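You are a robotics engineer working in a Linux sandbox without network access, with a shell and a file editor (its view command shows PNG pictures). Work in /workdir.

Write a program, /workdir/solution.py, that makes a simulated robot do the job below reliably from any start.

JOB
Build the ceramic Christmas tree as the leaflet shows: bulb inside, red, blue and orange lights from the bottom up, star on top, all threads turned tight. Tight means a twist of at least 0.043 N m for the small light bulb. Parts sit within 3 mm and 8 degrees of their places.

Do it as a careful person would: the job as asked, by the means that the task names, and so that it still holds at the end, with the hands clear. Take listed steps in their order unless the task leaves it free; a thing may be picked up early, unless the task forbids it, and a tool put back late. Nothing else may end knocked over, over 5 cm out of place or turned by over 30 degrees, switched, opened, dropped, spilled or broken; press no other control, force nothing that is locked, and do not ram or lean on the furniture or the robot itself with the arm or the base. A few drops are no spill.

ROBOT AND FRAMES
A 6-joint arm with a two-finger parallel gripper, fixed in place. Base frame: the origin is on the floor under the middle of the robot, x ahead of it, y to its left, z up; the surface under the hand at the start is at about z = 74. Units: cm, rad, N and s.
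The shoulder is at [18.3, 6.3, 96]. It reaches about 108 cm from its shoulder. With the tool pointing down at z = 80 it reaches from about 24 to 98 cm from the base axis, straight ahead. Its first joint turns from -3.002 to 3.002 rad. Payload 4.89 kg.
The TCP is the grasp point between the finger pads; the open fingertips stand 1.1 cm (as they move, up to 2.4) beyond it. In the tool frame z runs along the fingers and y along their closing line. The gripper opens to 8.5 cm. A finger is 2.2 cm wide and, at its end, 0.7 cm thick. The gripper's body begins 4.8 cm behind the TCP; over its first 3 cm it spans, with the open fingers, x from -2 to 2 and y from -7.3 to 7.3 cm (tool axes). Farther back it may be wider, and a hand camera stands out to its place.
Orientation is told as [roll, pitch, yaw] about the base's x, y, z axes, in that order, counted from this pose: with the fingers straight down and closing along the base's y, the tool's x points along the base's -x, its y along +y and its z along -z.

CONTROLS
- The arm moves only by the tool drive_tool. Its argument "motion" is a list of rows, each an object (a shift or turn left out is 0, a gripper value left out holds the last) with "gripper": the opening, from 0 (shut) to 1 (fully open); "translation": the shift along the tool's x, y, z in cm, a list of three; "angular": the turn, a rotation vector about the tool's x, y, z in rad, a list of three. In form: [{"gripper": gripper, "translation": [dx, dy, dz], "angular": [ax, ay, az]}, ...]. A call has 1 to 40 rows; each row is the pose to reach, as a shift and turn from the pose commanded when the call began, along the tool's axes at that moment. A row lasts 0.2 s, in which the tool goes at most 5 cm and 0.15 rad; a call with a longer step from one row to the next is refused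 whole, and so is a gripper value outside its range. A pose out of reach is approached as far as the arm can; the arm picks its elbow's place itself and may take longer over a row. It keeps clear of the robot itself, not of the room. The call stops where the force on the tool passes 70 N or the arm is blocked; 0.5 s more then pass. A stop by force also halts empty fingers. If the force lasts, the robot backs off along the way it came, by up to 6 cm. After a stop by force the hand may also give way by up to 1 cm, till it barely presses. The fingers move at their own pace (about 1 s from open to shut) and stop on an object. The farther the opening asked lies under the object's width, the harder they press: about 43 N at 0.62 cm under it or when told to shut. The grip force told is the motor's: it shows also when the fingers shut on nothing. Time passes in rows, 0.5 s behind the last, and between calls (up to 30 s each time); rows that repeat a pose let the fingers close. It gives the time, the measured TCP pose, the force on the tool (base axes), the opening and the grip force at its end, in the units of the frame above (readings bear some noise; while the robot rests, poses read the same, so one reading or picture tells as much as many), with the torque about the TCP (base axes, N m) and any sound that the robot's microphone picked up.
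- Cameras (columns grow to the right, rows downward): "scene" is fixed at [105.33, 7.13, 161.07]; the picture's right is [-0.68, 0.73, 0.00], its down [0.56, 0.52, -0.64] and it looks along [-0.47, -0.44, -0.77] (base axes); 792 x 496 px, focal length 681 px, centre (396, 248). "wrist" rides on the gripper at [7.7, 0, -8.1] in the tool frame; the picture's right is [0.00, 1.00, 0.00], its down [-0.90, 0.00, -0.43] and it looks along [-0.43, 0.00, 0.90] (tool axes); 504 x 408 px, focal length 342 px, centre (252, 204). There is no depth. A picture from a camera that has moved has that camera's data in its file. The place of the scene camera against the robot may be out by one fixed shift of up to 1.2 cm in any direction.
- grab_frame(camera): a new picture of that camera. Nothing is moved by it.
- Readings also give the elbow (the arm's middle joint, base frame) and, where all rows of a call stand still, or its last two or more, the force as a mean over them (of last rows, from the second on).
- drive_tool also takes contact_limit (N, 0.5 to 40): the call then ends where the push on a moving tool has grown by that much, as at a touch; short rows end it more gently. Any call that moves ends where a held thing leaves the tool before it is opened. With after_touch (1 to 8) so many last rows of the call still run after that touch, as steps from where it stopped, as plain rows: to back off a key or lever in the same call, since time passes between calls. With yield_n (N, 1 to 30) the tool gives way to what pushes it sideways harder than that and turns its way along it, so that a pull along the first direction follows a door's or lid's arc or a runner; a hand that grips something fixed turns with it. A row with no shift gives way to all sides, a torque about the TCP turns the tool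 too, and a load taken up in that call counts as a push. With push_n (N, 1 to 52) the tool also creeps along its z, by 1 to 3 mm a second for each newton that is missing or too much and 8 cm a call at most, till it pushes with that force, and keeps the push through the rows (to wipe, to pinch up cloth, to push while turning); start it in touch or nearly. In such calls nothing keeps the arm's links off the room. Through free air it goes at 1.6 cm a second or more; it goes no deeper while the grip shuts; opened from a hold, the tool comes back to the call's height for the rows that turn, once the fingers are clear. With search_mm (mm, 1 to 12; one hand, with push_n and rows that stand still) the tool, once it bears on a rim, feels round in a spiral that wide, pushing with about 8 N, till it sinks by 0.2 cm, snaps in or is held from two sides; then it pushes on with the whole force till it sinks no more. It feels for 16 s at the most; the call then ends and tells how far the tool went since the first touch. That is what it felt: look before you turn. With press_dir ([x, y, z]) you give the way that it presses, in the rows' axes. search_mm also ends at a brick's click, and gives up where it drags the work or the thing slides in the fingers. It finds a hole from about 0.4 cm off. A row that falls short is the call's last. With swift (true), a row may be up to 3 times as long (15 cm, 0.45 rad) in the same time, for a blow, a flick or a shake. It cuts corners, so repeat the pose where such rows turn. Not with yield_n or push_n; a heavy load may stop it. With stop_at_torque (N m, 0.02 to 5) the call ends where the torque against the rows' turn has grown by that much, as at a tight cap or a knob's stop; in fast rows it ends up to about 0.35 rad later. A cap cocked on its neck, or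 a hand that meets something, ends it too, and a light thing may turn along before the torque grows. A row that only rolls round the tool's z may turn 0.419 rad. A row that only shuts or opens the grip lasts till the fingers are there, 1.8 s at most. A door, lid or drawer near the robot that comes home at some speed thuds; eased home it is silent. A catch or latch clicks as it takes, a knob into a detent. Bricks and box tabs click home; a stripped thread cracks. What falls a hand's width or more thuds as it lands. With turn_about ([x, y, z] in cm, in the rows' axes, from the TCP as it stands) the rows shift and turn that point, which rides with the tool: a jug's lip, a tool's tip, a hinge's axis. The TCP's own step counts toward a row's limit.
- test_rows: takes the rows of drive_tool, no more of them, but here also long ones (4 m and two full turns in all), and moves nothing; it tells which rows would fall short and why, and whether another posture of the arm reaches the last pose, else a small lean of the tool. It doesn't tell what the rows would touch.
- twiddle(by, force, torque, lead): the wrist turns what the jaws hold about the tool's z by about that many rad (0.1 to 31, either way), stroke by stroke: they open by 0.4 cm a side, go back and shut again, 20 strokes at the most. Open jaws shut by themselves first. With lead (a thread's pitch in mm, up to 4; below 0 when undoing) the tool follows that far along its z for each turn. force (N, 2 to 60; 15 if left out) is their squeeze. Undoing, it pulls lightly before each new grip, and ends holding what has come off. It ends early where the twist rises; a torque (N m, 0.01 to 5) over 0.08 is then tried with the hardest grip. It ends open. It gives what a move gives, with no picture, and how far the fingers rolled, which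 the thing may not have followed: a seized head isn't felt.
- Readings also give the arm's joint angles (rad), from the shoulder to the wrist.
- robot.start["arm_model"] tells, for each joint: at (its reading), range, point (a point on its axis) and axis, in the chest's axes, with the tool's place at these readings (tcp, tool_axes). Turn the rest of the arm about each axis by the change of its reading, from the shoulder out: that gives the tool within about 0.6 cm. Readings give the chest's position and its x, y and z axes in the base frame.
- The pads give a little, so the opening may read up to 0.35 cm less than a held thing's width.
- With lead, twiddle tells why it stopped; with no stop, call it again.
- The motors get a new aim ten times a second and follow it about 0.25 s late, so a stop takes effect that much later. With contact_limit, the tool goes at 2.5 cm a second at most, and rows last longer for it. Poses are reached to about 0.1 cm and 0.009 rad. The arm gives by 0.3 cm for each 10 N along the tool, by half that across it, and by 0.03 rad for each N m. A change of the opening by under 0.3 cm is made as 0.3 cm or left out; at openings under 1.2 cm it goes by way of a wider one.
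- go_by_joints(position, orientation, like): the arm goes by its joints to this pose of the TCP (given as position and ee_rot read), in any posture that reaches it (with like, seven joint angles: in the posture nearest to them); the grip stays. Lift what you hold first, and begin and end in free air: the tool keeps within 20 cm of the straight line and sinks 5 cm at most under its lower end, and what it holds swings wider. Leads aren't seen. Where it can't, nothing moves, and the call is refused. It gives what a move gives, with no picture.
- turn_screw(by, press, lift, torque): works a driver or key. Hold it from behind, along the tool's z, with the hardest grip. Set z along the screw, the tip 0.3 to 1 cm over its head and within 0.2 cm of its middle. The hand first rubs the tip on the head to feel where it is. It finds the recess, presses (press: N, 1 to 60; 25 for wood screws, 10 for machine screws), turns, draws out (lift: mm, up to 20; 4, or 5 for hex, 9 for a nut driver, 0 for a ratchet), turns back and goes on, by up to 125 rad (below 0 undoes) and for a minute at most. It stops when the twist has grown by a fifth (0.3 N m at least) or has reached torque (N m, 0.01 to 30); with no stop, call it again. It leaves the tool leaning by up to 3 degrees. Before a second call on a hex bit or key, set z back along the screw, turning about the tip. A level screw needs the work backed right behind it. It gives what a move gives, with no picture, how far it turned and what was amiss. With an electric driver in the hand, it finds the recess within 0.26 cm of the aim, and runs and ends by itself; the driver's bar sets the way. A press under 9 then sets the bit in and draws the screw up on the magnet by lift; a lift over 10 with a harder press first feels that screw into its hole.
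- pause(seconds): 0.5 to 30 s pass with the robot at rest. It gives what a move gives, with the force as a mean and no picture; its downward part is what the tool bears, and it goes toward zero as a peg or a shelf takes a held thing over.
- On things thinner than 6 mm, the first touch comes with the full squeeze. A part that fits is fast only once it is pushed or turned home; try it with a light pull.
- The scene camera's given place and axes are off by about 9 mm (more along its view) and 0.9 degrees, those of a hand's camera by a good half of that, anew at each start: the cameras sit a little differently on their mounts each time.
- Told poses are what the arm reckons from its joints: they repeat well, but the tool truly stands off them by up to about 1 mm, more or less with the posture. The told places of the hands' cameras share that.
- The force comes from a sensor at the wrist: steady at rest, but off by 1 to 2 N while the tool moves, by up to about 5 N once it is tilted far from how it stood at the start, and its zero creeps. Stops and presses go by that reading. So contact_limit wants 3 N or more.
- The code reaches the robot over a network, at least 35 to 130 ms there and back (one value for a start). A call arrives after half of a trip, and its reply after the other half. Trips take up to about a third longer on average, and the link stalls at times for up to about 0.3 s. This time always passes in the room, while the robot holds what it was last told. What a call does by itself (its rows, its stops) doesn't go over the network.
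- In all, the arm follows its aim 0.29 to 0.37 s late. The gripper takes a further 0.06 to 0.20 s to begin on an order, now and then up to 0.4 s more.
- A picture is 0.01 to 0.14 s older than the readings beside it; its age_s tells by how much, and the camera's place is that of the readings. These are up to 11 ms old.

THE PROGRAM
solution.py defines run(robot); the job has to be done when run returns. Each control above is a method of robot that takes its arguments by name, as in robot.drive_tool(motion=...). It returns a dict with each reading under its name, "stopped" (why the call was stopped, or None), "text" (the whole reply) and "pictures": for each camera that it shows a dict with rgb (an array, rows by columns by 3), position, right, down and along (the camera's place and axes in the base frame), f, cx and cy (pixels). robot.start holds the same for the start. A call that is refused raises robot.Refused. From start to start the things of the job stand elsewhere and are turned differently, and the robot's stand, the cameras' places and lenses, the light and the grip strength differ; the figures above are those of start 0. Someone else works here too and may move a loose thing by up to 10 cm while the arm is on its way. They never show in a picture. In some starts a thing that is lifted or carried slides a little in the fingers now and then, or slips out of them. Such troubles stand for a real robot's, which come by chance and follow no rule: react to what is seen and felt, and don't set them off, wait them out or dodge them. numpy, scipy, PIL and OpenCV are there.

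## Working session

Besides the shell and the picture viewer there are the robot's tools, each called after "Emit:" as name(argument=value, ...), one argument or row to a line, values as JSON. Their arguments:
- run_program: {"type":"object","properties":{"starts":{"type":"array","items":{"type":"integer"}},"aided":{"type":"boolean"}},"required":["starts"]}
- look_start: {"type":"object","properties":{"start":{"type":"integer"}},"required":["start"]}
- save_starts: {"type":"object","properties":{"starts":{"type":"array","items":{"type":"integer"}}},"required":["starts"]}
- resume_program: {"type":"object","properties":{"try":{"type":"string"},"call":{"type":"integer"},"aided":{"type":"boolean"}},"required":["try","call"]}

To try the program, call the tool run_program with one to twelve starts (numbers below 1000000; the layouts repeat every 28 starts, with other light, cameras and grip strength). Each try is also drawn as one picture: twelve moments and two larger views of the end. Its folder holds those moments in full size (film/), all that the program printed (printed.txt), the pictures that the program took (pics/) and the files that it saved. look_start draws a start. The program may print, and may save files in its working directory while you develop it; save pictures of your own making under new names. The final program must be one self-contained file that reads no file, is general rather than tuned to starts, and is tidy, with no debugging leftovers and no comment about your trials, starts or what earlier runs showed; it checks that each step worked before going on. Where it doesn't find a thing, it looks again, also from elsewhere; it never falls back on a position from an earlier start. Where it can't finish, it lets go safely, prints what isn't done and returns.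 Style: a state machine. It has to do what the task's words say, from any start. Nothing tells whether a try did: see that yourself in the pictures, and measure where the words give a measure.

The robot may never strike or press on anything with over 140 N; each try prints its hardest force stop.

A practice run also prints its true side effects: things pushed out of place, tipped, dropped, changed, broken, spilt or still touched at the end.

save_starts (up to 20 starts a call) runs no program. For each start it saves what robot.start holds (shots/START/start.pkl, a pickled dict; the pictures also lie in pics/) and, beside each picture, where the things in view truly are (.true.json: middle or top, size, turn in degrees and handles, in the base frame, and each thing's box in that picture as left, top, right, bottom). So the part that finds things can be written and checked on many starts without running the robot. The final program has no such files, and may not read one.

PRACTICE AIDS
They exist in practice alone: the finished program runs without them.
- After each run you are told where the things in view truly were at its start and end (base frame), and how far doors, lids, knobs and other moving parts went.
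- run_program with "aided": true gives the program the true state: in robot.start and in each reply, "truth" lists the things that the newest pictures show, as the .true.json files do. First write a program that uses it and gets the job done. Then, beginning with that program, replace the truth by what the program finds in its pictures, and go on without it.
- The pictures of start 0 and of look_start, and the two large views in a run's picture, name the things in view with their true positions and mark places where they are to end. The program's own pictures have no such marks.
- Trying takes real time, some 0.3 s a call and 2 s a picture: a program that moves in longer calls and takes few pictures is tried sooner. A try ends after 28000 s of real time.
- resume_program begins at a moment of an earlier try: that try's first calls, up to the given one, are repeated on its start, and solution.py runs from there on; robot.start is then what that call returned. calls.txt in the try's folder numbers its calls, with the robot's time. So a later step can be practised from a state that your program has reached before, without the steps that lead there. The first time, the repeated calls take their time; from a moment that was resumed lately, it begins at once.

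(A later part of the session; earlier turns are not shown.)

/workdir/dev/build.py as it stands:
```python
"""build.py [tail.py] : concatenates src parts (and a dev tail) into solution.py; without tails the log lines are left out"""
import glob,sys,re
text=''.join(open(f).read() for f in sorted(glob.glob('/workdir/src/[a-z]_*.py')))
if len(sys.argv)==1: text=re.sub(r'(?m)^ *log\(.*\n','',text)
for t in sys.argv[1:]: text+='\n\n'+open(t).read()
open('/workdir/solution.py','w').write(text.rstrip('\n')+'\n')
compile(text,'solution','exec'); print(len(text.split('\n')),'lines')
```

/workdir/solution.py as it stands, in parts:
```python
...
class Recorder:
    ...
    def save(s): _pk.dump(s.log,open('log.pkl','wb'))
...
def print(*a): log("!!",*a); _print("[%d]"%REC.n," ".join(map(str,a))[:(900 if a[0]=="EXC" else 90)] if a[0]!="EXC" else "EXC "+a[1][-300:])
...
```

```bash
cd /workdir; grep -v "share\|held\|STATE decide" runs/070_start424/log.txt | cut -c1-130 | head -90
```

```text
[0] STATE survey
[52] calibrated 168 median 0.13 doubt 0.022 [-0.03 -0.72  0.27] 73.96848933249666
[58] site [ 55.2  -61.    73.97] foot [ 67.77 -63.82  73.99]
[58] STATE make_room
[76] insert red light lean 0.4 miss [0.03 0.  ] sunk 1.19/1.15 now [ 0.02 -0.08] tilt 0.00
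[79] STATE move_foot
[90] set_down foot [ 0.01 -0.06  0.03] tilt 0.00
[99] STATE insert_bulb
[114] insert bulb lean 0.85 miss [0.03 0.  ] sunk 0.78/0.90 now [0.01 0.  ] tilt 0.01
[123] STATE tighten_bulb
[130] twiddle 6.004 None [ 0.    0.01 -0.14] [-0.03, 0.01, 0.0]
[131] twiddle 6.004 None [-0.01  0.05 -0.36] [0.01, -0.01, 0.01]
[132] twiddle 6.004 None [-0.01  0.07 -0.66] [0.03, 0.09, -0.01]
[133] twiddle 0.559 the twist at the wrist rose to the torque asked for [ 0.01  0.08 -0.68] [0.02, -0.01, 0.0]
[135] STATE place_tree
[162] insert tree lean 0.95 miss [0.03 0.  ] sunk 1.11/1.15 now [ 0.02 -0.06] tilt 0.00
[174] tree on foot [0.01 0.   3.56] tilt 0.001
[174] STATE fit_light
[190] insert red light lean 0.25 miss [0.03 0.  ] sunk 1.20/1.15 now [ 0.05 -0.03] tilt 0.01
[193] STATE fit_light
[210] insert red light lean 0.25 miss [0.03 0.  ] sunk 1.17/1.15 now [ 0.   -0.05] tilt 0.01
[213] STATE fit_light
[232] insert red light lean 0.25 miss [0.03 0.  ] sunk 1.25/1.15 now [0.03 0.09] tilt 0.01
[235] STATE fit_light
[253] insert red light lean 0.12 miss [0.03 0.  ] sunk 1.24/1.15 now [0.01 0.03] tilt 0.00
[256] STATE fit_light
[274] insert blue light lean 0.25 miss [0.03 0.  ] sunk 1.14/1.15 now [ 0.02 -0.04] tilt 0.01
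[277] STATE fit_light
[296] insert blue light lean 0.25 miss [0.03 0.  ] sunk 1.16/1.15 now [ 0.09 -0.01] tilt 0.03
[299] STATE fit_light
[316] insert blue light lean 0.12 miss [0.03 0.  ] sunk 1.28/1.15 now [-0.02  0.02] tilt 0.01
[319] STATE fit_light
[336] set_down tree [-0.03  0.11  0.  ] tilt 0.00
[338] STATE clear_corner
[357] insert blue light lean 0.4 miss [0.03 0.  ] sunk 1.16/1.15 now [ 0.06 -0.  ] tilt 0.01
[360] STATE place_tree
[393] insert tree lean 0.2 miss [0.03 0.  ] sunk 1.07/1.15 now [-0.02  0.  ] tilt 0.00
[405] tree on foot [-0.02  0.05  3.58] tilt 0.004
[405] STATE fit_light
[421] insert blue light lean 0.12 miss [0.03 0.  ] sunk 1.15/1.15 now [-0.03  0.01] tilt 0.01
[424] STATE fit_light
[443] insert orange light lean 0.12 miss [0.03 0.  ] sunk 1.16/1.15 now [0.04 0.  ] tilt 0.02
[446] STATE fit_light
[463] insert orange light lean 0.12 miss [0.03 0.  ] sunk 1.23/1.15 now [ 0.07 -0.01] tilt 0.00
[466] STATE fit_light
[483] insert orange light lean 0.12 miss [0.03 0.  ] sunk 1.21/1.15 now [-0.02 -0.  ] tilt 0.01
[486] STATE fit_light
[503] insert orange light lean 0.12 miss [0.03 0.  ] sunk 1.30/1.15 now [0.05 0.04] tilt 0.00
[506] STATE fit_star
[515] tree before star [ 0.03 -0.05  3.7 ]
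[532] insert star lean 0.2 miss [0.03 0.  ] sunk 1.28/1.25 now [ 0.01 -0.05] tilt 0.01
[535] STATE check
[549] star [0.07 0.01 0.07] askew 0.008 tilt 0.016
[550] !! The tree is built.
```

```bash
cd /workdir; cp -r src tmp/src_071; python dev/build.py; python dev/lint.py; awk 'length>100' solution.py | head; grep -n "FALLBACK\|Recorder\|^ *log(" solution.py; cp solution.py tmp/solution_071.py
```

```text
2697 lines
undefined set()
```

Emit:
run_program(
  starts=[425,426,427,429,430,431,432,433,438,448,452,456],
)

```text
start 425: the program ran to its end; ended at 1086 s after 470 calls; force stops 0; side effects: none; picture: runs/071_start425/film.png
truly, at the start (base frame, cm): ceramic tree foot middle [64.3, -49.1, 76.8], turned 3.0 degrees; ceramic tree middle [87.4, -49.0, 83.9], turned -167.0 degrees; red peg light middle [23.7, -52.6, 75.9], turned -164.0 degrees; red peg light middle [43.9, -52.4, 75.9], turned 133.0 degrees; red peg light middle [53.5, -59.8, 75.9], turned -41.0 degrees; red peg light middle [59.6, -30.0, 75.9], turned -24.0 degrees; blue peg light middle [63.9, -35.9, 75.9], turned -179.0 degrees; blue peg light middle [63.6, -32.3, 75.9], turned -78.0 degrees; blue peg light middle [53.1, -55.9, 75.9], turned -158.0 degrees; blue peg light middle [53.3, -51.3, 75.9], turned -82.0 degrees; orange peg light middle [28.4, -44.6, 75.9], turned 24.0 degrees; orange peg light middle [69.2, -33.7, 75.9], turned 160.0 degrees; orange peg light middle [27.6, -51.1, 75.9], turned -128.0 degrees; orange peg light middle [29.0, -32.0, 75.9], turned -76.0 degrees; tree star middle [45.1, -58.5, 78.1], turned 166.0 degrees; small light bulb middle [37.4, -30.8, 75.1], turned -118.0 degrees
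truly, at the end (base frame, cm): ceramic tree foot middle [64.2, -45.9, 76.8], turned 6.0 degrees; ceramic tree middle [64.2, -46.0, 87.5], turned 150.0 degrees; red peg light middle [60.0, -53.2, 81.9], turned 53.0 degrees; red peg light middle [71.4, -50.1, 81.9], turned -156.0 degrees; red peg light middle [68.2, -38.8, 81.9], turned -115.0 degrees; red peg light middle [56.9, -41.9, 81.9], turned -9.0 degrees; blue peg light middle [70.4, -46.8, 86.9], turned 49.0 degrees; blue peg light middle [63.4, -52.3, 86.9], turned 50.0 degrees; blue peg light middle [57.9, -45.2, 86.9], turned -109.0 degrees; blue peg light middle [64.9, -39.7, 86.9], turned -168.0 degrees; orange peg light middle [63.0, -41.7, 91.5], turned 95.0 degrees; orange peg light middle [65.3, -50.3, 91.5], turned -38.0 degrees; orange peg light middle [59.9, -47.2, 91.5], turned 44.0 degrees; orange peg light middle [68.4, -44.8, 91.5], turned -128.0 degrees; tree star middle [64.2, -45.9, 99.6], turned 151.0 degrees; peg light holder middle [41.5, -43.5, 75.0], turned -180.0 degrees
The tree is built.

start 426: the program ran to its end; ended at 1170 s after 520 calls; force stops 0; side effects: none; picture: runs/071_start426/film.png
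truly, at the start (base frame, cm): ceramic tree foot middle [67.8, -45.6, 76.8], turned 34.0 degrees; ceramic tree middle [98.8, -50.7, 83.9], turned 74.0 degrees; red peg light middle [48.2, -75.6, 75.9], turned -52.0 degrees; red peg light middle [23.9, -59.2, 75.9], turned 159.0 degrees; red peg light middle [67.0, -58.8, 75.9], turned -49.0 degrees; red peg light middle [76.4, -60.6, 75.9], turned 140.0 degrees; blue peg light middle [27.7, -58.8, 75.9], turned 99.0 degrees; blue peg light middle [62.7, -69.5, 75.9], turned -99.0 degrees; blue peg light middle [72.2, -60.1, 75.9], turned -63.0 degrees; blue peg light middle [52.3, -83.3, 75.9], turned 139.0 degrees; orange peg light middle [25.1, -43.2, 75.9], turned -32.0 degrees; orange peg light middle [38.2, -43.4, 75.9], turned 157.0 degrees; orange peg light middle [53.5, -68.1, 75.9], turned 87.0 degrees; orange peg light middle [65.0, -65.2, 75.9], turned -18.0 degrees; tree star middle [47.7, -67.0, 78.1], turned 179.0 degrees; small light bulb middle [34.6, -73.4, 75.1], turned 24.0 degrees
truly, at the end (base frame, cm): ceramic tree foot middle [69.7, -44.1, 76.8], turned 34.0 degrees; ceramic tree middle [69.8, -44.2, 87.5], turned 76.0 degrees; red peg light middle [71.8, -36.1, 81.9], turned -89.0 degrees; red peg light middle [67.8, -52.3, 81.9], turned 9.0 degrees; red peg light middle [77.8, -46.1, 81.9], turned 168.0 degrees; red peg light middle [61.7, -42.2, 81.9], turned 159.0 degrees; blue peg light middle [68.8, -38.0, 86.9], turned 117.0 degrees; blue peg light middle [76.0, -43.2, 86.9], turned 145.0 degrees; blue peg light middle [70.7, -50.4, 86.9], turned 81.0 degrees; blue peg light middle [63.6, -45.1, 86.9], turned -168.0 degrees; orange peg light middle [66.0, -46.5, 91.5], turned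 123.0 degrees; orange peg light middle [72.0, -47.9, 91.5], turned -14.0 degrees; orange peg light middle [67.5, -40.4, 91.5], turned 50.0 degrees; orange peg light middle [73.5, -41.9, 91.5], turned -110.0 degrees; tree star middle [69.8, -44.1, 99.6], turned 166.0 degrees
The tree is built.

start 427: the program ran to its end; ended at 1169 s after 503 calls; force stops 0; side effects: none; picture: runs/071_start427/film.png
truly, at the start (base frame, cm): ceramic tree foot middle [66.7, -50.6, 76.8], turned -131.0 degrees; ceramic tree middle [94.3, -52.3, 83.9], turned -75.0 degrees; red peg light middle [26.1, -31.6, 75.9], turned 146.0 degrees; red peg light middle [18.4, -35.4, 75.9], turned -53.0 degrees; red peg light middle [38.6, -63.8, 75.9], turned 48.0 degrees; red peg light middle [21.9, -55.0, 75.9], turned -143.0 degrees; blue peg light middle [69.0, -35.1, 75.9], turned -78.0 degrees; blue peg light middle [51.0, -50.0, 75.9], turned -45.0 degrees; blue peg light middle [25.7, -61.9, 75.9], turned -127.0 degrees; blue peg light middle [23.6, -45.4, 75.9], turned -168.0 degrees; orange peg light middle [34.7, -72.3, 75.9], turned -69.0 degrees; orange peg light middle [52.3, -53.4, 75.9], turned -18.0 degrees; orange peg light middle [44.7, -66.4, 75.9], turned -18.0 degrees; orange peg light middle [64.7, -28.6, 75.9], turned 101.0 degrees; tree star middle [44.8, -55.7, 78.1], turned -179.0 degrees; small light bulb middle [49.3, -63.9, 75.1], turned 86.0 degrees
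truly, at the end (base frame, cm): ceramic tree foot middle [63.3, -49.5, 76.8], turned -144.0 degrees; ceramic tree middle [63.3, -49.6, 87.5], turned -120.0 degrees; red peg light middle [70.5, -53.8, 81.9], turned 73.0 degrees; red peg light middle [67.4, -42.5, 81.9], turned -15.0 degrees; red peg light middle [59.1, -56.9, 81.9], turned -174.0 degrees; red peg light middle [56.0, -45.5, 81.9], turned -74.0 degrees; blue peg light middle [62.5, -55.9, 86.9], turned 50.0 degrees; blue peg light middle [64.1, -43.4, 86.9], turned -108.0 degrees; blue peg light middle [69.6, -50.5, 86.9], turned 127.0 degrees; blue peg light middle [57.1, -48.8, 86.9], turned -85.0 degrees; orange peg light middle [59.0, -50.9, 91.5], turned 25.0 degrees; orange peg light middle [64.5, -53.8, 91.5], turned 87.0 degrees; orange peg light middle [62.2, -45.4, 91.5], turned -25.0 degrees; orange peg light middle [67.6, -48.5, 91.5], turned -29.0 degrees; tree star middle [63.3, -49.7, 99.6], turned 151.0 degrees; star holder middle [44.8, -55.7, 75.0], turned -179.0 degrees
insert_bulb: the fingers did not close on the bulb
The tree is built.

start 429: the program ran to its end; ended at 984 s after 429 calls; force stops 0; side effects: none; picture: runs/071_start429/film.png
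truly, at the start (base frame, cm): ceramic tree foot middle [73.6, -35.1, 76.8], turned -82.0 degrees; ceramic tree middle [101.4, -45.8, 83.9], turned 57.0 degrees; red peg light middle [36.8, -71.9, 75.9], turned -19.0 degrees; red peg light middle [26.4, -50.0, 75.9], turned 57.0 degrees; red peg light middle [30.1, -68.7, 75.9], turned -128.0 degrees; red peg light middle [63.9, -65.6, 75.9], turned -124.0 degrees; blue peg light middle [65.8, -62.1, 75.9], turned 111.0 degrees; blue peg light middle [46.7, -56.6, 75.9], turned 40.0 degrees; blue peg light middle [46.7, -26.2, 75.9], turned -50.0 degrees; blue peg light middle [54.7, -34.5, 75.9], turned -12.0 degrees; orange peg light middle [55.8, -44.8, 75.9], turned -16.0 degrees; orange peg light middle [58.4, -59.3, 75.9], turned 166.0 degrees; orange peg light middle [57.4, -51.3, 75.9], turned -53.0 degrees; orange peg light middle [62.7, -54.3, 75.9], turned 51.0 degrees; tree star middle [50.6, -63.3, 78.1], turned 164.0 degrees; small light bulb middle [60.5, -40.0, 75.1], turned 85.0 degrees
truly, at the end (base frame, cm): ceramic tree foot middle [73.7, -35.1, 76.8], turned -86.0 degrees; ceramic tree middle [73.7, -35.2, 87.5], turned 75.0 degrees; red peg light middle [75.8, -27.1, 81.9], turned -45.0 degrees; red peg light middle [65.7, -33.1, 81.9], turned 144.0 degrees; red peg light middle [71.6, -43.2, 81.9], turned 26.0 degrees; red peg light middle [81.7, -37.2, 81.9], turned 114.0 degrees; blue peg light middle [67.5, -36.0, 86.9], turned 175.0 degrees; blue peg light middle [72.9, -28.9, 86.9], turned 24.0 degrees; blue peg light middle [79.9, -34.3, 86.9], turned -177.0 degrees; blue peg light middle [74.5, -41.4, 86.9], turned 131.0 degrees; orange peg light middle [71.5, -31.3, 91.5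], turned -20.0 degrees; orange peg light middle [69.9, -37.4, 91.5], turned -107.0 degrees; orange peg light middle [77.5, -33.0, 91.5], turned -147.0 degrees; orange peg light middle [76.0, -38.9, 91.5], turned -132.0 degrees; tree star middle [73.7, -35.2, 99.6], turned 165.0 degrees
The tree is built.

start 430: the program ran to its end; ended at 1479 s after 681 calls; force stops 0; side effects: none; picture: runs/071_start430/film.png
truly, at the start (base frame, cm): ceramic tree foot middle [64.4, -59.1, 76.8], turned -86.0 degrees; ceramic tree middle [88.1, -56.3, 83.9], turned -3.0 degrees; red peg light middle [20.4, -38.3, 75.9], turned -147.0 degrees; red peg light middle [19.1, -57.3, 75.9], turned -27.0 degrees; red peg light middle [25.4, -78.6, 75.9], turned 34.0 degrees; red peg light middle [53.2, -52.6, 75.9], turned 122.0 degrees; blue peg light middle [42.1, -54.3, 76.7], turned 127.0 degrees; blue peg light middle [41.5, -90.4, 75.9], turned -140.0 degrees; blue peg light middle [15.2, -51.5, 75.9], turned -134.0 degrees; blue peg light middle [49.5, -53.8, 75.9], turned 17.0 degrees; orange peg light middle [17.2, -63.1, 75.9], turned -100.0 degrees; orange peg light middle [59.4, -45.4, 75.9], turned 93.0 degrees; orange peg light middle [20.9, -62.1, 75.9], turned -39.0 degrees; orange peg light middle [51.9, -45.8, 75.9], turned -96.0 degrees; tree star middle [38.9, -68.6, 78.1], turned -155.0 degrees; small light bulb middle [29.3, -84.4, 75.1], turned 80.0 degrees
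truly, at the end (base frame, cm): ceramic tree foot middle [61.6, -54.5, 76.8], turned -86.0 degrees; ceramic tree middle [61.7, -54.6, 87.5], turned -30.0 degrees; red peg light middle [57.5, -61.8, 81.9], turned 47.0 degrees; red peg light middle [54.6, -50.4, 81.9], turned 33.0 degrees; red peg light middle [65.9, -47.3, 81.9], turned 5.0 degrees; red peg light middle [68.9, -58.7, 81.9], turned -23.0 degrees; blue peg light middle [60.9, -60.8, 86.9], turned -83.0 degrees; blue peg light middle [62.6, -48.3, 86.9], turned -170.0 degrees; blue peg light middle [55.5, -53.7, 86.9], turned -21.0 degrees; blue peg light middle [67.9, -55.4, 86.9], turned -137.0 degrees; orange peg light middle [57.5, -55.7, 91.5], turned 28.0 degrees; orange peg light middle [62.9, -58.8, 91.5], turned -143.0 degrees; orange peg light middle [60.7, -50.3, 91.5], turned -25.0 degrees; orange peg light middle [66.0, -53.4, 91.5], turned 136.0 degrees; tree star middle [61.7, -54.6, 99.6], turned -30.0 degrees; star holder middle [38.9, -68.6, 75.0], turned -155.0 degrees
fit_light: the arm stopped: stopped in row 10: the held thing left the tool; the commanded pose is now the measured one
The tree is built.

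start 431: the program ran to its end; ended at 1047 s after 463 calls; force stops 0; side effects: none; picture: runs/071_start431/film.png
truly, at the start (base frame, cm): ceramic tree foot middle [61.1, -58.3, 76.8], turned -172.0 degrees; ceramic tree middle [86.8, -52.0, 83.9], turned -14.0 degrees; red peg light middle [43.8, -58.7, 75.9], turned 152.0 degrees; red peg light middle [60.9, -42.8, 75.9], turned 144.0 degrees; red peg light middle [16.8, -59.7, 75.9], turned 39.0 degrees; red peg light middle [45.1, -38.2, 75.9], turned 111.0 degrees; blue peg light middle [36.4, -70.3, 75.9], turned -167.0 degrees; blue peg light middle [48.2, -66.5, 75.9], turned 172.0 degrees; blue peg light middle [57.5, -39.8, 75.9], turned 106.0 degrees; blue peg light middle [47.3, -61.7, 75.9], turned 8.0 degrees; orange peg light middle [23.6, -57.3, 75.9], turned -62.0 degrees; orange peg light middle [44.2, -62.6, 75.9], turned 17.0 degrees; orange peg light middle [17.5, -45.4, 75.9], turned 173.0 degrees; orange peg light middle [20.4, -32.3, 75.9], turned -125.0 degrees; tree star middle [35.0, -62.6, 78.1], turned -178.0 degrees; small light bulb middle [27.2, -72.2, 75.1], turned 154.0 degrees
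truly, at the end (base frame, cm): ceramic tree foot middle [60.7, -55.4, 76.8], turned 179.0 degrees; ceramic tree middle [60.7, -55.5, 87.5], turned -33.0 degrees; red peg light middle [56.1, -62.5, 81.9], turned -84.0 degrees; red peg light middle [67.7, -60.0, 81.9], turned -29.0 degrees; red peg light middle [53.7, -50.9, 81.9], turned 96.0 degrees; red peg light middle [65.3, -48.5, 81.9], turned 44.0 degrees; blue peg light middle [61.9, -49.3, 86.9], turned 171.0 degrees; blue peg light middle [54.5, -54.3, 86.9], turned -132.0 degrees; blue peg light middle [59.5, -61.7, 86.9], turned -129.0 degrees; blue peg light middle [66.9, -56.6, 86.9], turned -70.0 degrees; orange peg light middle [61.7, -59.8, 91.5], turned -39.0 degrees; orange peg light middle [59.8, -51.2, 91.5], turned 6.0 degrees; orange peg light middle [56.3, -56.4, 91.5], turned -86.0 degrees; orange peg light middle [65.0, -54.6, 91.5], turned -114.0 degrees; tree star middle [60.7, -55.5, 99.6], turned 147.0 degrees; tree leaflet middle [53.2, -85.4, 87.3], turned -176.0 degrees
The tree is built.

start 432: the program ran to its end; ended at 996 s after 431 calls; force stops 0; side effects: none; picture: runs/071_start432/film.png
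truly, at the start (base frame, cm): ceramic tree foot middle [82.7, -6.3, 76.8], turned -62.0 degrees; ceramic tree middle [66.2, 20.7, 83.9], turned 11.0 degrees; red peg light middle [92.5, -24.2, 75.9], turned -175.0 degrees; red peg light middle [88.9, -23.1, 75.9], turned -98.0 degrees; red peg light middle [54.8, -23.8, 75.9], turned 176.0 degrees; red peg light middle [74.5, 5.9, 75.9], turned -31.0 degrees; blue peg light middle [57.8, -15.5, 75.9], turned 49.0 degrees; blue peg light middle [88.7, -32.4, 75.9], turned 118.0 degrees; blue peg light middle [69.7, -4.4, 75.9], turned 125.0 degrees; blue peg light middle [61.8, 4.9, 75.9], turned 96.0 degrees; orange peg light middle [51.9, -35.8, 75.9], turned 75.0 degrees; orange peg light middle [66.8, -8.2, 75.9], turned 117.0 degrees; orange peg light middle [52.5, -27.2, 75.9], turned -128.0 degrees; orange peg light middle [60.7, -4.6, 75.9], turned -164.0 degrees; tree star middle [82.1, -21.4, 78.1], turned -87.0 degrees; small light bulb middle [75.5, -46.8, 75.1], turned -118.0 degrees
truly, at the end (base frame, cm): ceramic tree foot middle [82.7, -6.3, 76.8], turned -64.0 degrees; ceramic tree middle [82.8, -6.3, 87.5], turned 15.0 degrees; red peg light middle [85.0, -14.4, 81.9], turned -47.0 degrees; red peg light middle [74.7, -8.5, 81.9], turned -66.0 degrees; red peg light middle [90.8, -4.1, 81.9], turned 52.0 degrees; red peg light middle [80.6, 1.7, 81.9], turned -94.0 degrees; blue peg light middle [77.7, -10.1, 86.9], turned 120.0 degrees; blue peg light middle [86.6, -11.3, 86.9], turned -103.0 degrees; blue peg light middle [87.8, -2.4, 86.9], turned -6.0 degrees; blue peg light middle [78.9, -1.3, 86.9], turned 54.0 degrees; orange peg light middle [86.6, -8.5, 91.5], turned -79.0 degrees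; orange peg light middle [84.9, -2.4, 91.5], turned 20.0 degrees; orange peg light middle [80.5, -10.2, 91.5], turned -22.0 degrees; orange peg light middle [79.0, -4.2, 91.5], turned -171.0 degrees; tree star middle [82.7, -6.3, 99.6], turned -165.0 degrees; tree leaflet middle [105.5, 2.7, 87.3], turned -89.0 degrees
The tree is built.

start 433: the program ran to its end; ended at 1231 s after 519 calls; force stops 0; side effects: none; picture: runs/071_start433/film.png
truly, at the start (base frame, cm): ceramic tree foot middle [61.1, -55.9, 76.8], turned -57.0 degrees; ceramic tree middle [87.3, -50.9, 83.9], turned 55.0 degrees; red peg light middle [39.5, -61.0, 75.9], turned -91.0 degrees; red peg light middle [15.9, -41.8, 75.9], turned 164.0 degrees; red peg light middle [61.2, -43.1, 75.9], turned -69.0 degrees; red peg light middle [46.8, -40.7, 75.9], turned 178.0 degrees; blue peg light middle [50.8, -39.6, 75.9], turned 38.0 degrees; blue peg light middle [39.1, -80.6, 75.9], turned -77.0 degrees; blue peg light middle [46.1, -54.5, 75.9], turned -157.0 degrees; blue peg light middle [43.3, -34.3, 75.9], turned -144.0 degrees; orange peg light middle [16.8, -49.3, 75.9], turned -134.0 degrees; orange peg light middle [38.7, -33.1, 75.9], turned -130.0 degrees; orange peg light middle [47.2, -44.4, 75.9], turned 21.0 degrees; orange peg light middle [42.8, -60.1, 75.9], turned 173.0 degrees; tree star middle [44.0, -74.7, 78.1], turned 174.0 degrees; small light bulb middle [20.8, -33.7, 75.1], turned 152.0 degrees
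truly, at the end (base frame, cm): ceramic tree foot middle [64.8, -51.5, 76.8], turned -57.0 degrees; ceramic tree middle [64.9, -51.4, 87.5], turned 60.0 degrees; red peg light middle [69.0, -44.2, 81.9], turned -166.0 degrees; red peg light middle [60.7, -58.6, 81.9], turned -12.0 degrees; red peg light middle [72.0, -55.6, 81.9], turned 131.0 degrees; red peg light middle [57.6, -47.2, 81.9], turned -157.0 degrees; blue peg light middle [58.7, -50.6, 86.9], turned 96.0 degrees; blue peg light middle [65.7, -45.2, 86.9], turned -95.0 degrees; blue peg light middle [64.0, -57.6, 86.9], turned -7.0 degrees; blue peg light middle [71.1, -52.2, 86.9], turned 85.0 degrees; orange peg light middle [60.6, -52.5, 91.5], turned -29.0 degrees; orange peg light middle [69.1, -50.2, 91.5], turned 133.0 degrees; orange peg light middle [63.8, -47.2, 91.5], turned 2.0 degrees; orange peg light middle [66.0, -55.6, 91.5], turned -39.0 degrees; tree star middle [64.9, -51.4, 99.6], turned 150.0 degrees; tree leaflet middle [77.1, -82.3, 87.3], turned -173.0 degrees
move_foot: the foot is not where it was
The tree is built.

start 438: the program ran to its end; ended at 1139 s after 485 calls; force stops 0; side effects: none; picture: runs/071_start438/film.png
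truly, at the start (base frame, cm): ceramic tree foot middle [70.5, -51.7, 76.8], turned 177.0 degrees; ceramic tree middle [92.6, -53.9, 83.9], turned 88.0 degrees; red peg light middle [38.0, -68.6, 75.9], turned 71.0 degrees; red peg light middle [61.6, -38.3, 75.9], turned -25.0 degrees; red peg light middle [50.3, -69.3, 75.9], turned 109.0 degrees; red peg light middle [69.1, -61.8, 75.9], turned -155.0 degrees; blue peg light middle [39.9, -76.9, 75.9], turned 156.0 degrees; blue peg light middle [60.9, -34.5, 75.9], turned 102.0 degrees; blue peg light middle [71.3, -71.4, 75.9], turned 56.0 degrees; blue peg light middle [55.8, -35.6, 75.9], turned -96.0 degrees; orange peg light middle [41.7, -70.6, 75.9], turned 154.0 degrees; orange peg light middle [60.4, -65.6, 75.9], turned 172.0 degrees; orange peg light middle [58.7, -43.9, 75.9], turned 55.0 degrees; orange peg light middle [50.3, -32.4, 75.9], turned 111.0 degrees; tree star middle [45.0, -63.1, 78.1], turned 171.0 degrees; small light bulb middle [26.7, -48.9, 75.1], turned -83.0 degrees
truly, at the end (base frame, cm): ceramic tree foot middle [61.3, -51.5, 76.8], turned 162.0 degrees; ceramic tree middle [61.3, -51.5, 87.5], turned 59.0 degrees; red peg light middle [54.1, -47.2, 81.9], turned 119.0 degrees; red peg light middle [57.0, -58.7, 81.9], turned 79.0 degrees; red peg light middle [65.5, -44.3, 81.9], turned 56.0 degrees; red peg light middle [68.4, -55.7, 81.9], turned -90.0 degrees; blue peg light middle [55.0, -50.6, 86.9], turned -133.0 degrees; blue peg light middle [62.2, -45.3, 86.9], turned 48.0 degrees; blue peg light middle [60.4, -57.8, 86.9], turned 160.0 degrees; blue peg light middle [67.5, -52.3, 86.9], turned 124.0 degrees; orange peg light middle [60.2, -47.3, 91.5],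 turned 148.0 degrees; orange peg light middle [57.0, -52.6, 91.5], turned -128.0 degrees; orange peg light middle [62.4, -55.8, 91.5], turned -163.0 degrees; orange peg light middle [65.5, -50.4, 91.5], turned -9.0 degrees; tree star middle [61.3, -51.5, 99.6], turned 150.0 degrees; peg light holder middle [41.5, -48.5, 75.0], turned -180.0 degrees
The tree is built.

start 448: the program ran to its end; ended at 1168 s after 516 calls; force stops 0; side effects: none; picture: runs/071_start448/film.png
truly, at the start (base frame, cm): ceramic tree foot middle [69.6, -47.3, 76.8], turned -9.0 degrees; ceramic tree middle [96.2, -47.3, 83.9], turned -98.0 degrees; red peg light middle [56.9, -44.7, 75.9], turned 164.0 degrees; red peg light middle [36.2, -28.6, 75.9], turned -101.0 degrees; red peg light middle [60.5, -36.3, 75.9], turned -114.0 degrees; red peg light middle [30.1, -35.2, 75.9], turned 123.0 degrees; blue peg light middle [22.7, -54.2, 75.9], turned -46.0 degrees; blue peg light middle [30.3, -41.9, 74.6], turned 94.0 degrees; blue peg light middle [73.4, -34.0, 75.9], turned -81.0 degrees; blue peg light middle [55.7, -38.1, 75.9], turned -120.0 degrees; orange peg light middle [57.8, -55.0, 75.9], turned -64.0 degrees; orange peg light middle [29.0, -54.2, 75.9], turned -81.0 degrees; orange peg light middle [59.8, -66.5, 75.9], turned 69.0 degrees; orange peg light middle [47.8, -64.8, 75.9], turned 112.0 degrees; tree star middle [50.9, -56.9, 78.1], turned 167.0 degrees; small light bulb middle [35.6, -66.9, 75.1], turned -138.0 degrees
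truly, at the end (base frame, cm): ceramic tree foot middle [70.2, -43.7, 76.8], turned -14.0 degrees; ceramic tree middle [70.2, -43.7, 87.5], turned -105.0 degrees; red peg light middle [78.2, -45.8, 81.9], turned 125.0 degrees; red peg light middle [68.1, -51.8, 81.9], turned 6.0 degrees; red peg light middle [72.3, -35.7, 81.9], turned 121.0 degrees; blue peg light middle [69.4, -37.5, 86.9], turned 40.0 degrees; blue peg light middle [71.0, -49.9, 86.9], turned -118.0 degrees; blue peg light middle [76.4, -42.8, 86.9], turned 118.0 degrees; blue peg light middle [63.9, -44.5, 86.9], turned -67.0 degrees; orange peg light middle [72.4, -47.6, 91.5], turned 113.0 degrees; orange peg light middle [66.4, -46.0, 91.5], turned 50.0 degrees; orange peg light middle [74.0, -41.5, 91.5], turned -24.0 degrees; orange peg light middle [68.0, -39.9, 91.5], turned 120.0 degrees; tree star middle [70.2, -43.7, 99.6], turned 165.0 degrees; star holder middle [50.9, -56.9, 75.0], turned 167.0 degrees; peg light holder middle [41.5, -43.5, 75.0], turned 180.0 degrees
The tree is built.

start 452: the program ran to its end; ended at 1070 s after 480 calls; force stops 0; side effects: none; picture: runs/071_start452/film.png
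truly, at the start (base frame, cm): ceramic tree foot middle [67.8, -63.8, 76.8], turned 87.0 degrees; ceramic tree middle [94.1, -59.1, 83.9], turned 29.0 degrees; red peg light middle [45.7, -39.4, 75.9], turned 71.0 degrees; red peg light middle [48.9, -73.1, 75.9], turned -25.0 degrees; red peg light middle [53.9, -38.9, 75.9], turned -9.0 degrees; red peg light middle [51.9, -64.8, 75.9], turned -162.0 degrees; blue peg light middle [28.4, -78.4, 75.9], turned 12.0 degrees; blue peg light middle [45.4, -70.5, 75.9], turned 138.0 degrees; blue peg light middle [56.5, -72.8, 75.9], turned 86.0 degrees; orange peg light middle [61.2, -50.9, 75.9], turned 68.0 degrees; orange peg light middle [69.7, -46.2, 75.9], turned -1.0 degrees; orange peg light middle [57.5, -37.2, 75.9], turned 77.0 degrees; orange peg light middle [30.7, -62.8, 75.9], turned 10.0 degrees; tree star middle [39.9, -67.8, 78.1], turned 180.0 degrees; small light bulb middle [52.5, -49.5, 75.1], turned -100.0 degrees; peg light holder middle [36.5, -53.5, 75.0], turned 180.0 degrees
truly, at the end (base frame, cm): ceramic tree foot middle [62.3, -54.5, 76.8], turned 84.0 degrees; ceramic tree middle [62.3, -54.4, 87.5], turned -30.0 degrees; red peg light middle [66.6, -47.2, 81.9], turned 8.0 degrees; red peg light middle [55.2, -50.2, 81.9], turned 15.0 degrees; red peg light middle [69.5, -58.5, 81.9], turned 52.0 degrees; blue peg light middle [68.6, -55.2, 86.9], turned -72.0 degrees; blue peg light middle [63.2, -48.1, 86.9], turned 7.0 degrees; blue peg light middle [56.1, -53.6, 86.9], turned 164.0 degrees; orange peg light middle [63.5, -58.6, 91.5], turned -153.0 degrees; orange peg light middle [66.6, -53.2, 91.5], turned -110.0 degrees; orange peg light middle [58.1, -55.6, 91.5],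 turned 137.0 degrees; orange peg light middle [61.2, -50.1, 91.5], turned 26.0 degrees; tree star middle [62.4, -54.4, 99.6], turned 150.0 degrees; tree leaflet middle [60.4, -87.7, 87.3], turned -175.0 degrees; star holder middle [39.9, -67.8, 75.0], turned 180.0 degrees; peg light holder middle [36.5, -53.5, 75.0], turned -180.0 degrees
The tree is built.

start 456: the program ran to its end; ended at 1483 s after 629 calls; force stops 0; side effects: none; picture: runs/071_start456/film.png
truly, at the start (base frame, cm): ceramic tree foot middle [70.3, -49.0, 76.8], turned 173.0 degrees; ceramic tree middle [99.6, -48.1, 83.9], turned 38.0 degrees; red peg light middle [53.3, -47.0, 75.9], turned -169.0 degrees; red peg light middle [56.8, -62.4, 75.9], turned -75.0 degrees; red peg light middle [67.3, -64.5, 75.9], turned 27.0 degrees; red peg light middle [34.0, -52.4, 74.6], turned -2.0 degrees; blue peg light middle [77.2, -32.3, 75.9], turned 64.0 degrees; blue peg light middle [47.8, -31.4, 74.6], turned 16.0 degrees; blue peg light middle [55.8, -52.1, 75.9], turned 88.0 degrees; blue peg light middle [78.8, -38.2, 75.9], turned -34.0 degrees; orange peg light middle [63.4, -34.3, 75.9], turned -157.0 degrees; orange peg light middle [53.5, -28.8, 75.9], turned -140.0 degrees; orange peg light middle [68.9, -33.3, 75.9], turned -178.0 degrees; orange peg light middle [61.3, -27.5, 75.9], turned -123.0 degrees; tree star middle [47.2, -61.8, 78.1], turned -178.0 degrees; small light bulb middle [35.6, -30.2, 75.1], turned 130.0 degrees
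truly, at the end (base frame, cm): ceramic tree foot middle [65.3, -45.5, 76.8], turned 167.0 degrees; ceramic tree middle [65.3, -45.5, 87.5], turned 62.0 degrees; red peg light middle [57.9, -41.6, 81.9], turned -152.0 degrees; red peg light middle [69.2, -38.1, 81.9], turned -137.0 degrees; red peg light middle [61.4, -52.9, 81.9], turned 136.0 degrees; red peg light middle [72.7, -49.4, 81.9], turned 174.0 degrees; blue peg light middle [64.7, -51.8, 86.9], turned -177.0 degrees; blue peg light middle [71.6, -46.0, 86.9], turned 44.0 degrees; blue peg light middle [65.9, -39.3, 86.9], turned -8.0 degrees; blue peg light middle [59.0, -44.9, 86.9], turned -18.0 degrees; orange peg light middle [66.6, -49.7, 91.5], turned -29.0 degrees; orange peg light middle [69.5, -44.1, 91.5], turned 93.0 degrees; orange peg light middle [61.0, -46.8, 91.5], turned -130.0 degrees; orange peg light middle [64.0, -41.3, 91.5], turned -162.0 degrees; tree star middle [65.3, -45.5, 99.6], turned 153.0 degrees; star holder middle [47.2, -61.9, 75.0], turned -178.0 degrees
make_room: the arm stopped: stopped in row 6: the held thing left the tool; the commanded pose is now the measured one
The tree is built.
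```

```bash
cd /workdir && cmp solution.py tmp/solution_071.py && echo same && python - <<'E'
import glob
from PIL import Image
for run,out in (('071_start448','/tmp/a448.png'),('071_start452','/tmp/a452.png')):
    fs=sorted(glob.glob(f'runs/{run}/pics/*wrist.png'))[-6:-2]
    print(fs)
    ims=[Image.open(f).convert('RGB') for f in fs]
    w,h=ims[0].size
    t=Image.new('RGB',(2*w,2*h))
    for i,im in enumerate(ims): t.paste(im,((i%2)*w,(i//2)*h))
    t=t.resize((int(t.width*1.5),int(t.height*1.5)),Image.LANCZOS)
    t.save(out)
E
for r in 427 430 433 456 448 452; do echo == $r; cat runs/071_start$r/printed.txt; ls runs/071_start$r; done
```

```text
same
['runs/071_start448/pics/558_wrist.png', 'runs/071_start448/pics/560_wrist.png', 'runs/071_start448/pics/562_wrist.png', 'runs/071_start448/pics/564_wrist.png']
['runs/071_start452/pics/518_wrist.png', 'runs/071_start452/pics/520_wrist.png', 'runs/071_start452/pics/523_wrist.png', 'runs/071_start452/pics/525_wrist.png']
== 427
insert_bulb: the fingers did not close on the bulb
The tree is built.
calls.txt
film
film.png
pics
printed.txt
solution.py
== 430
fit_light: the arm stopped: stopped in row 10: the held thing left the tool; the commanded pose is now the measured one
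The tree is built.
calls.txt
film
film.png
pics
printed.txt
solution.py
== 433
move_foot: the foot is not where it was
The tree is built.
calls.txt
film
film.png
pics
printed.txt
solution.py
== 456
make_room: the arm stopped: stopped in row 6: the held thing left the tool; the commanded pose is now the measured one
The tree is built.
calls.txt
film
film.png
pics
printed.txt
solution.py
== 448
The tree is built.
calls.txt
film
film.png
pics
printed.txt
solution.py
== 452
The tree is built.
calls.txt
film
film.png
pics
printed.txt
solution.py
```

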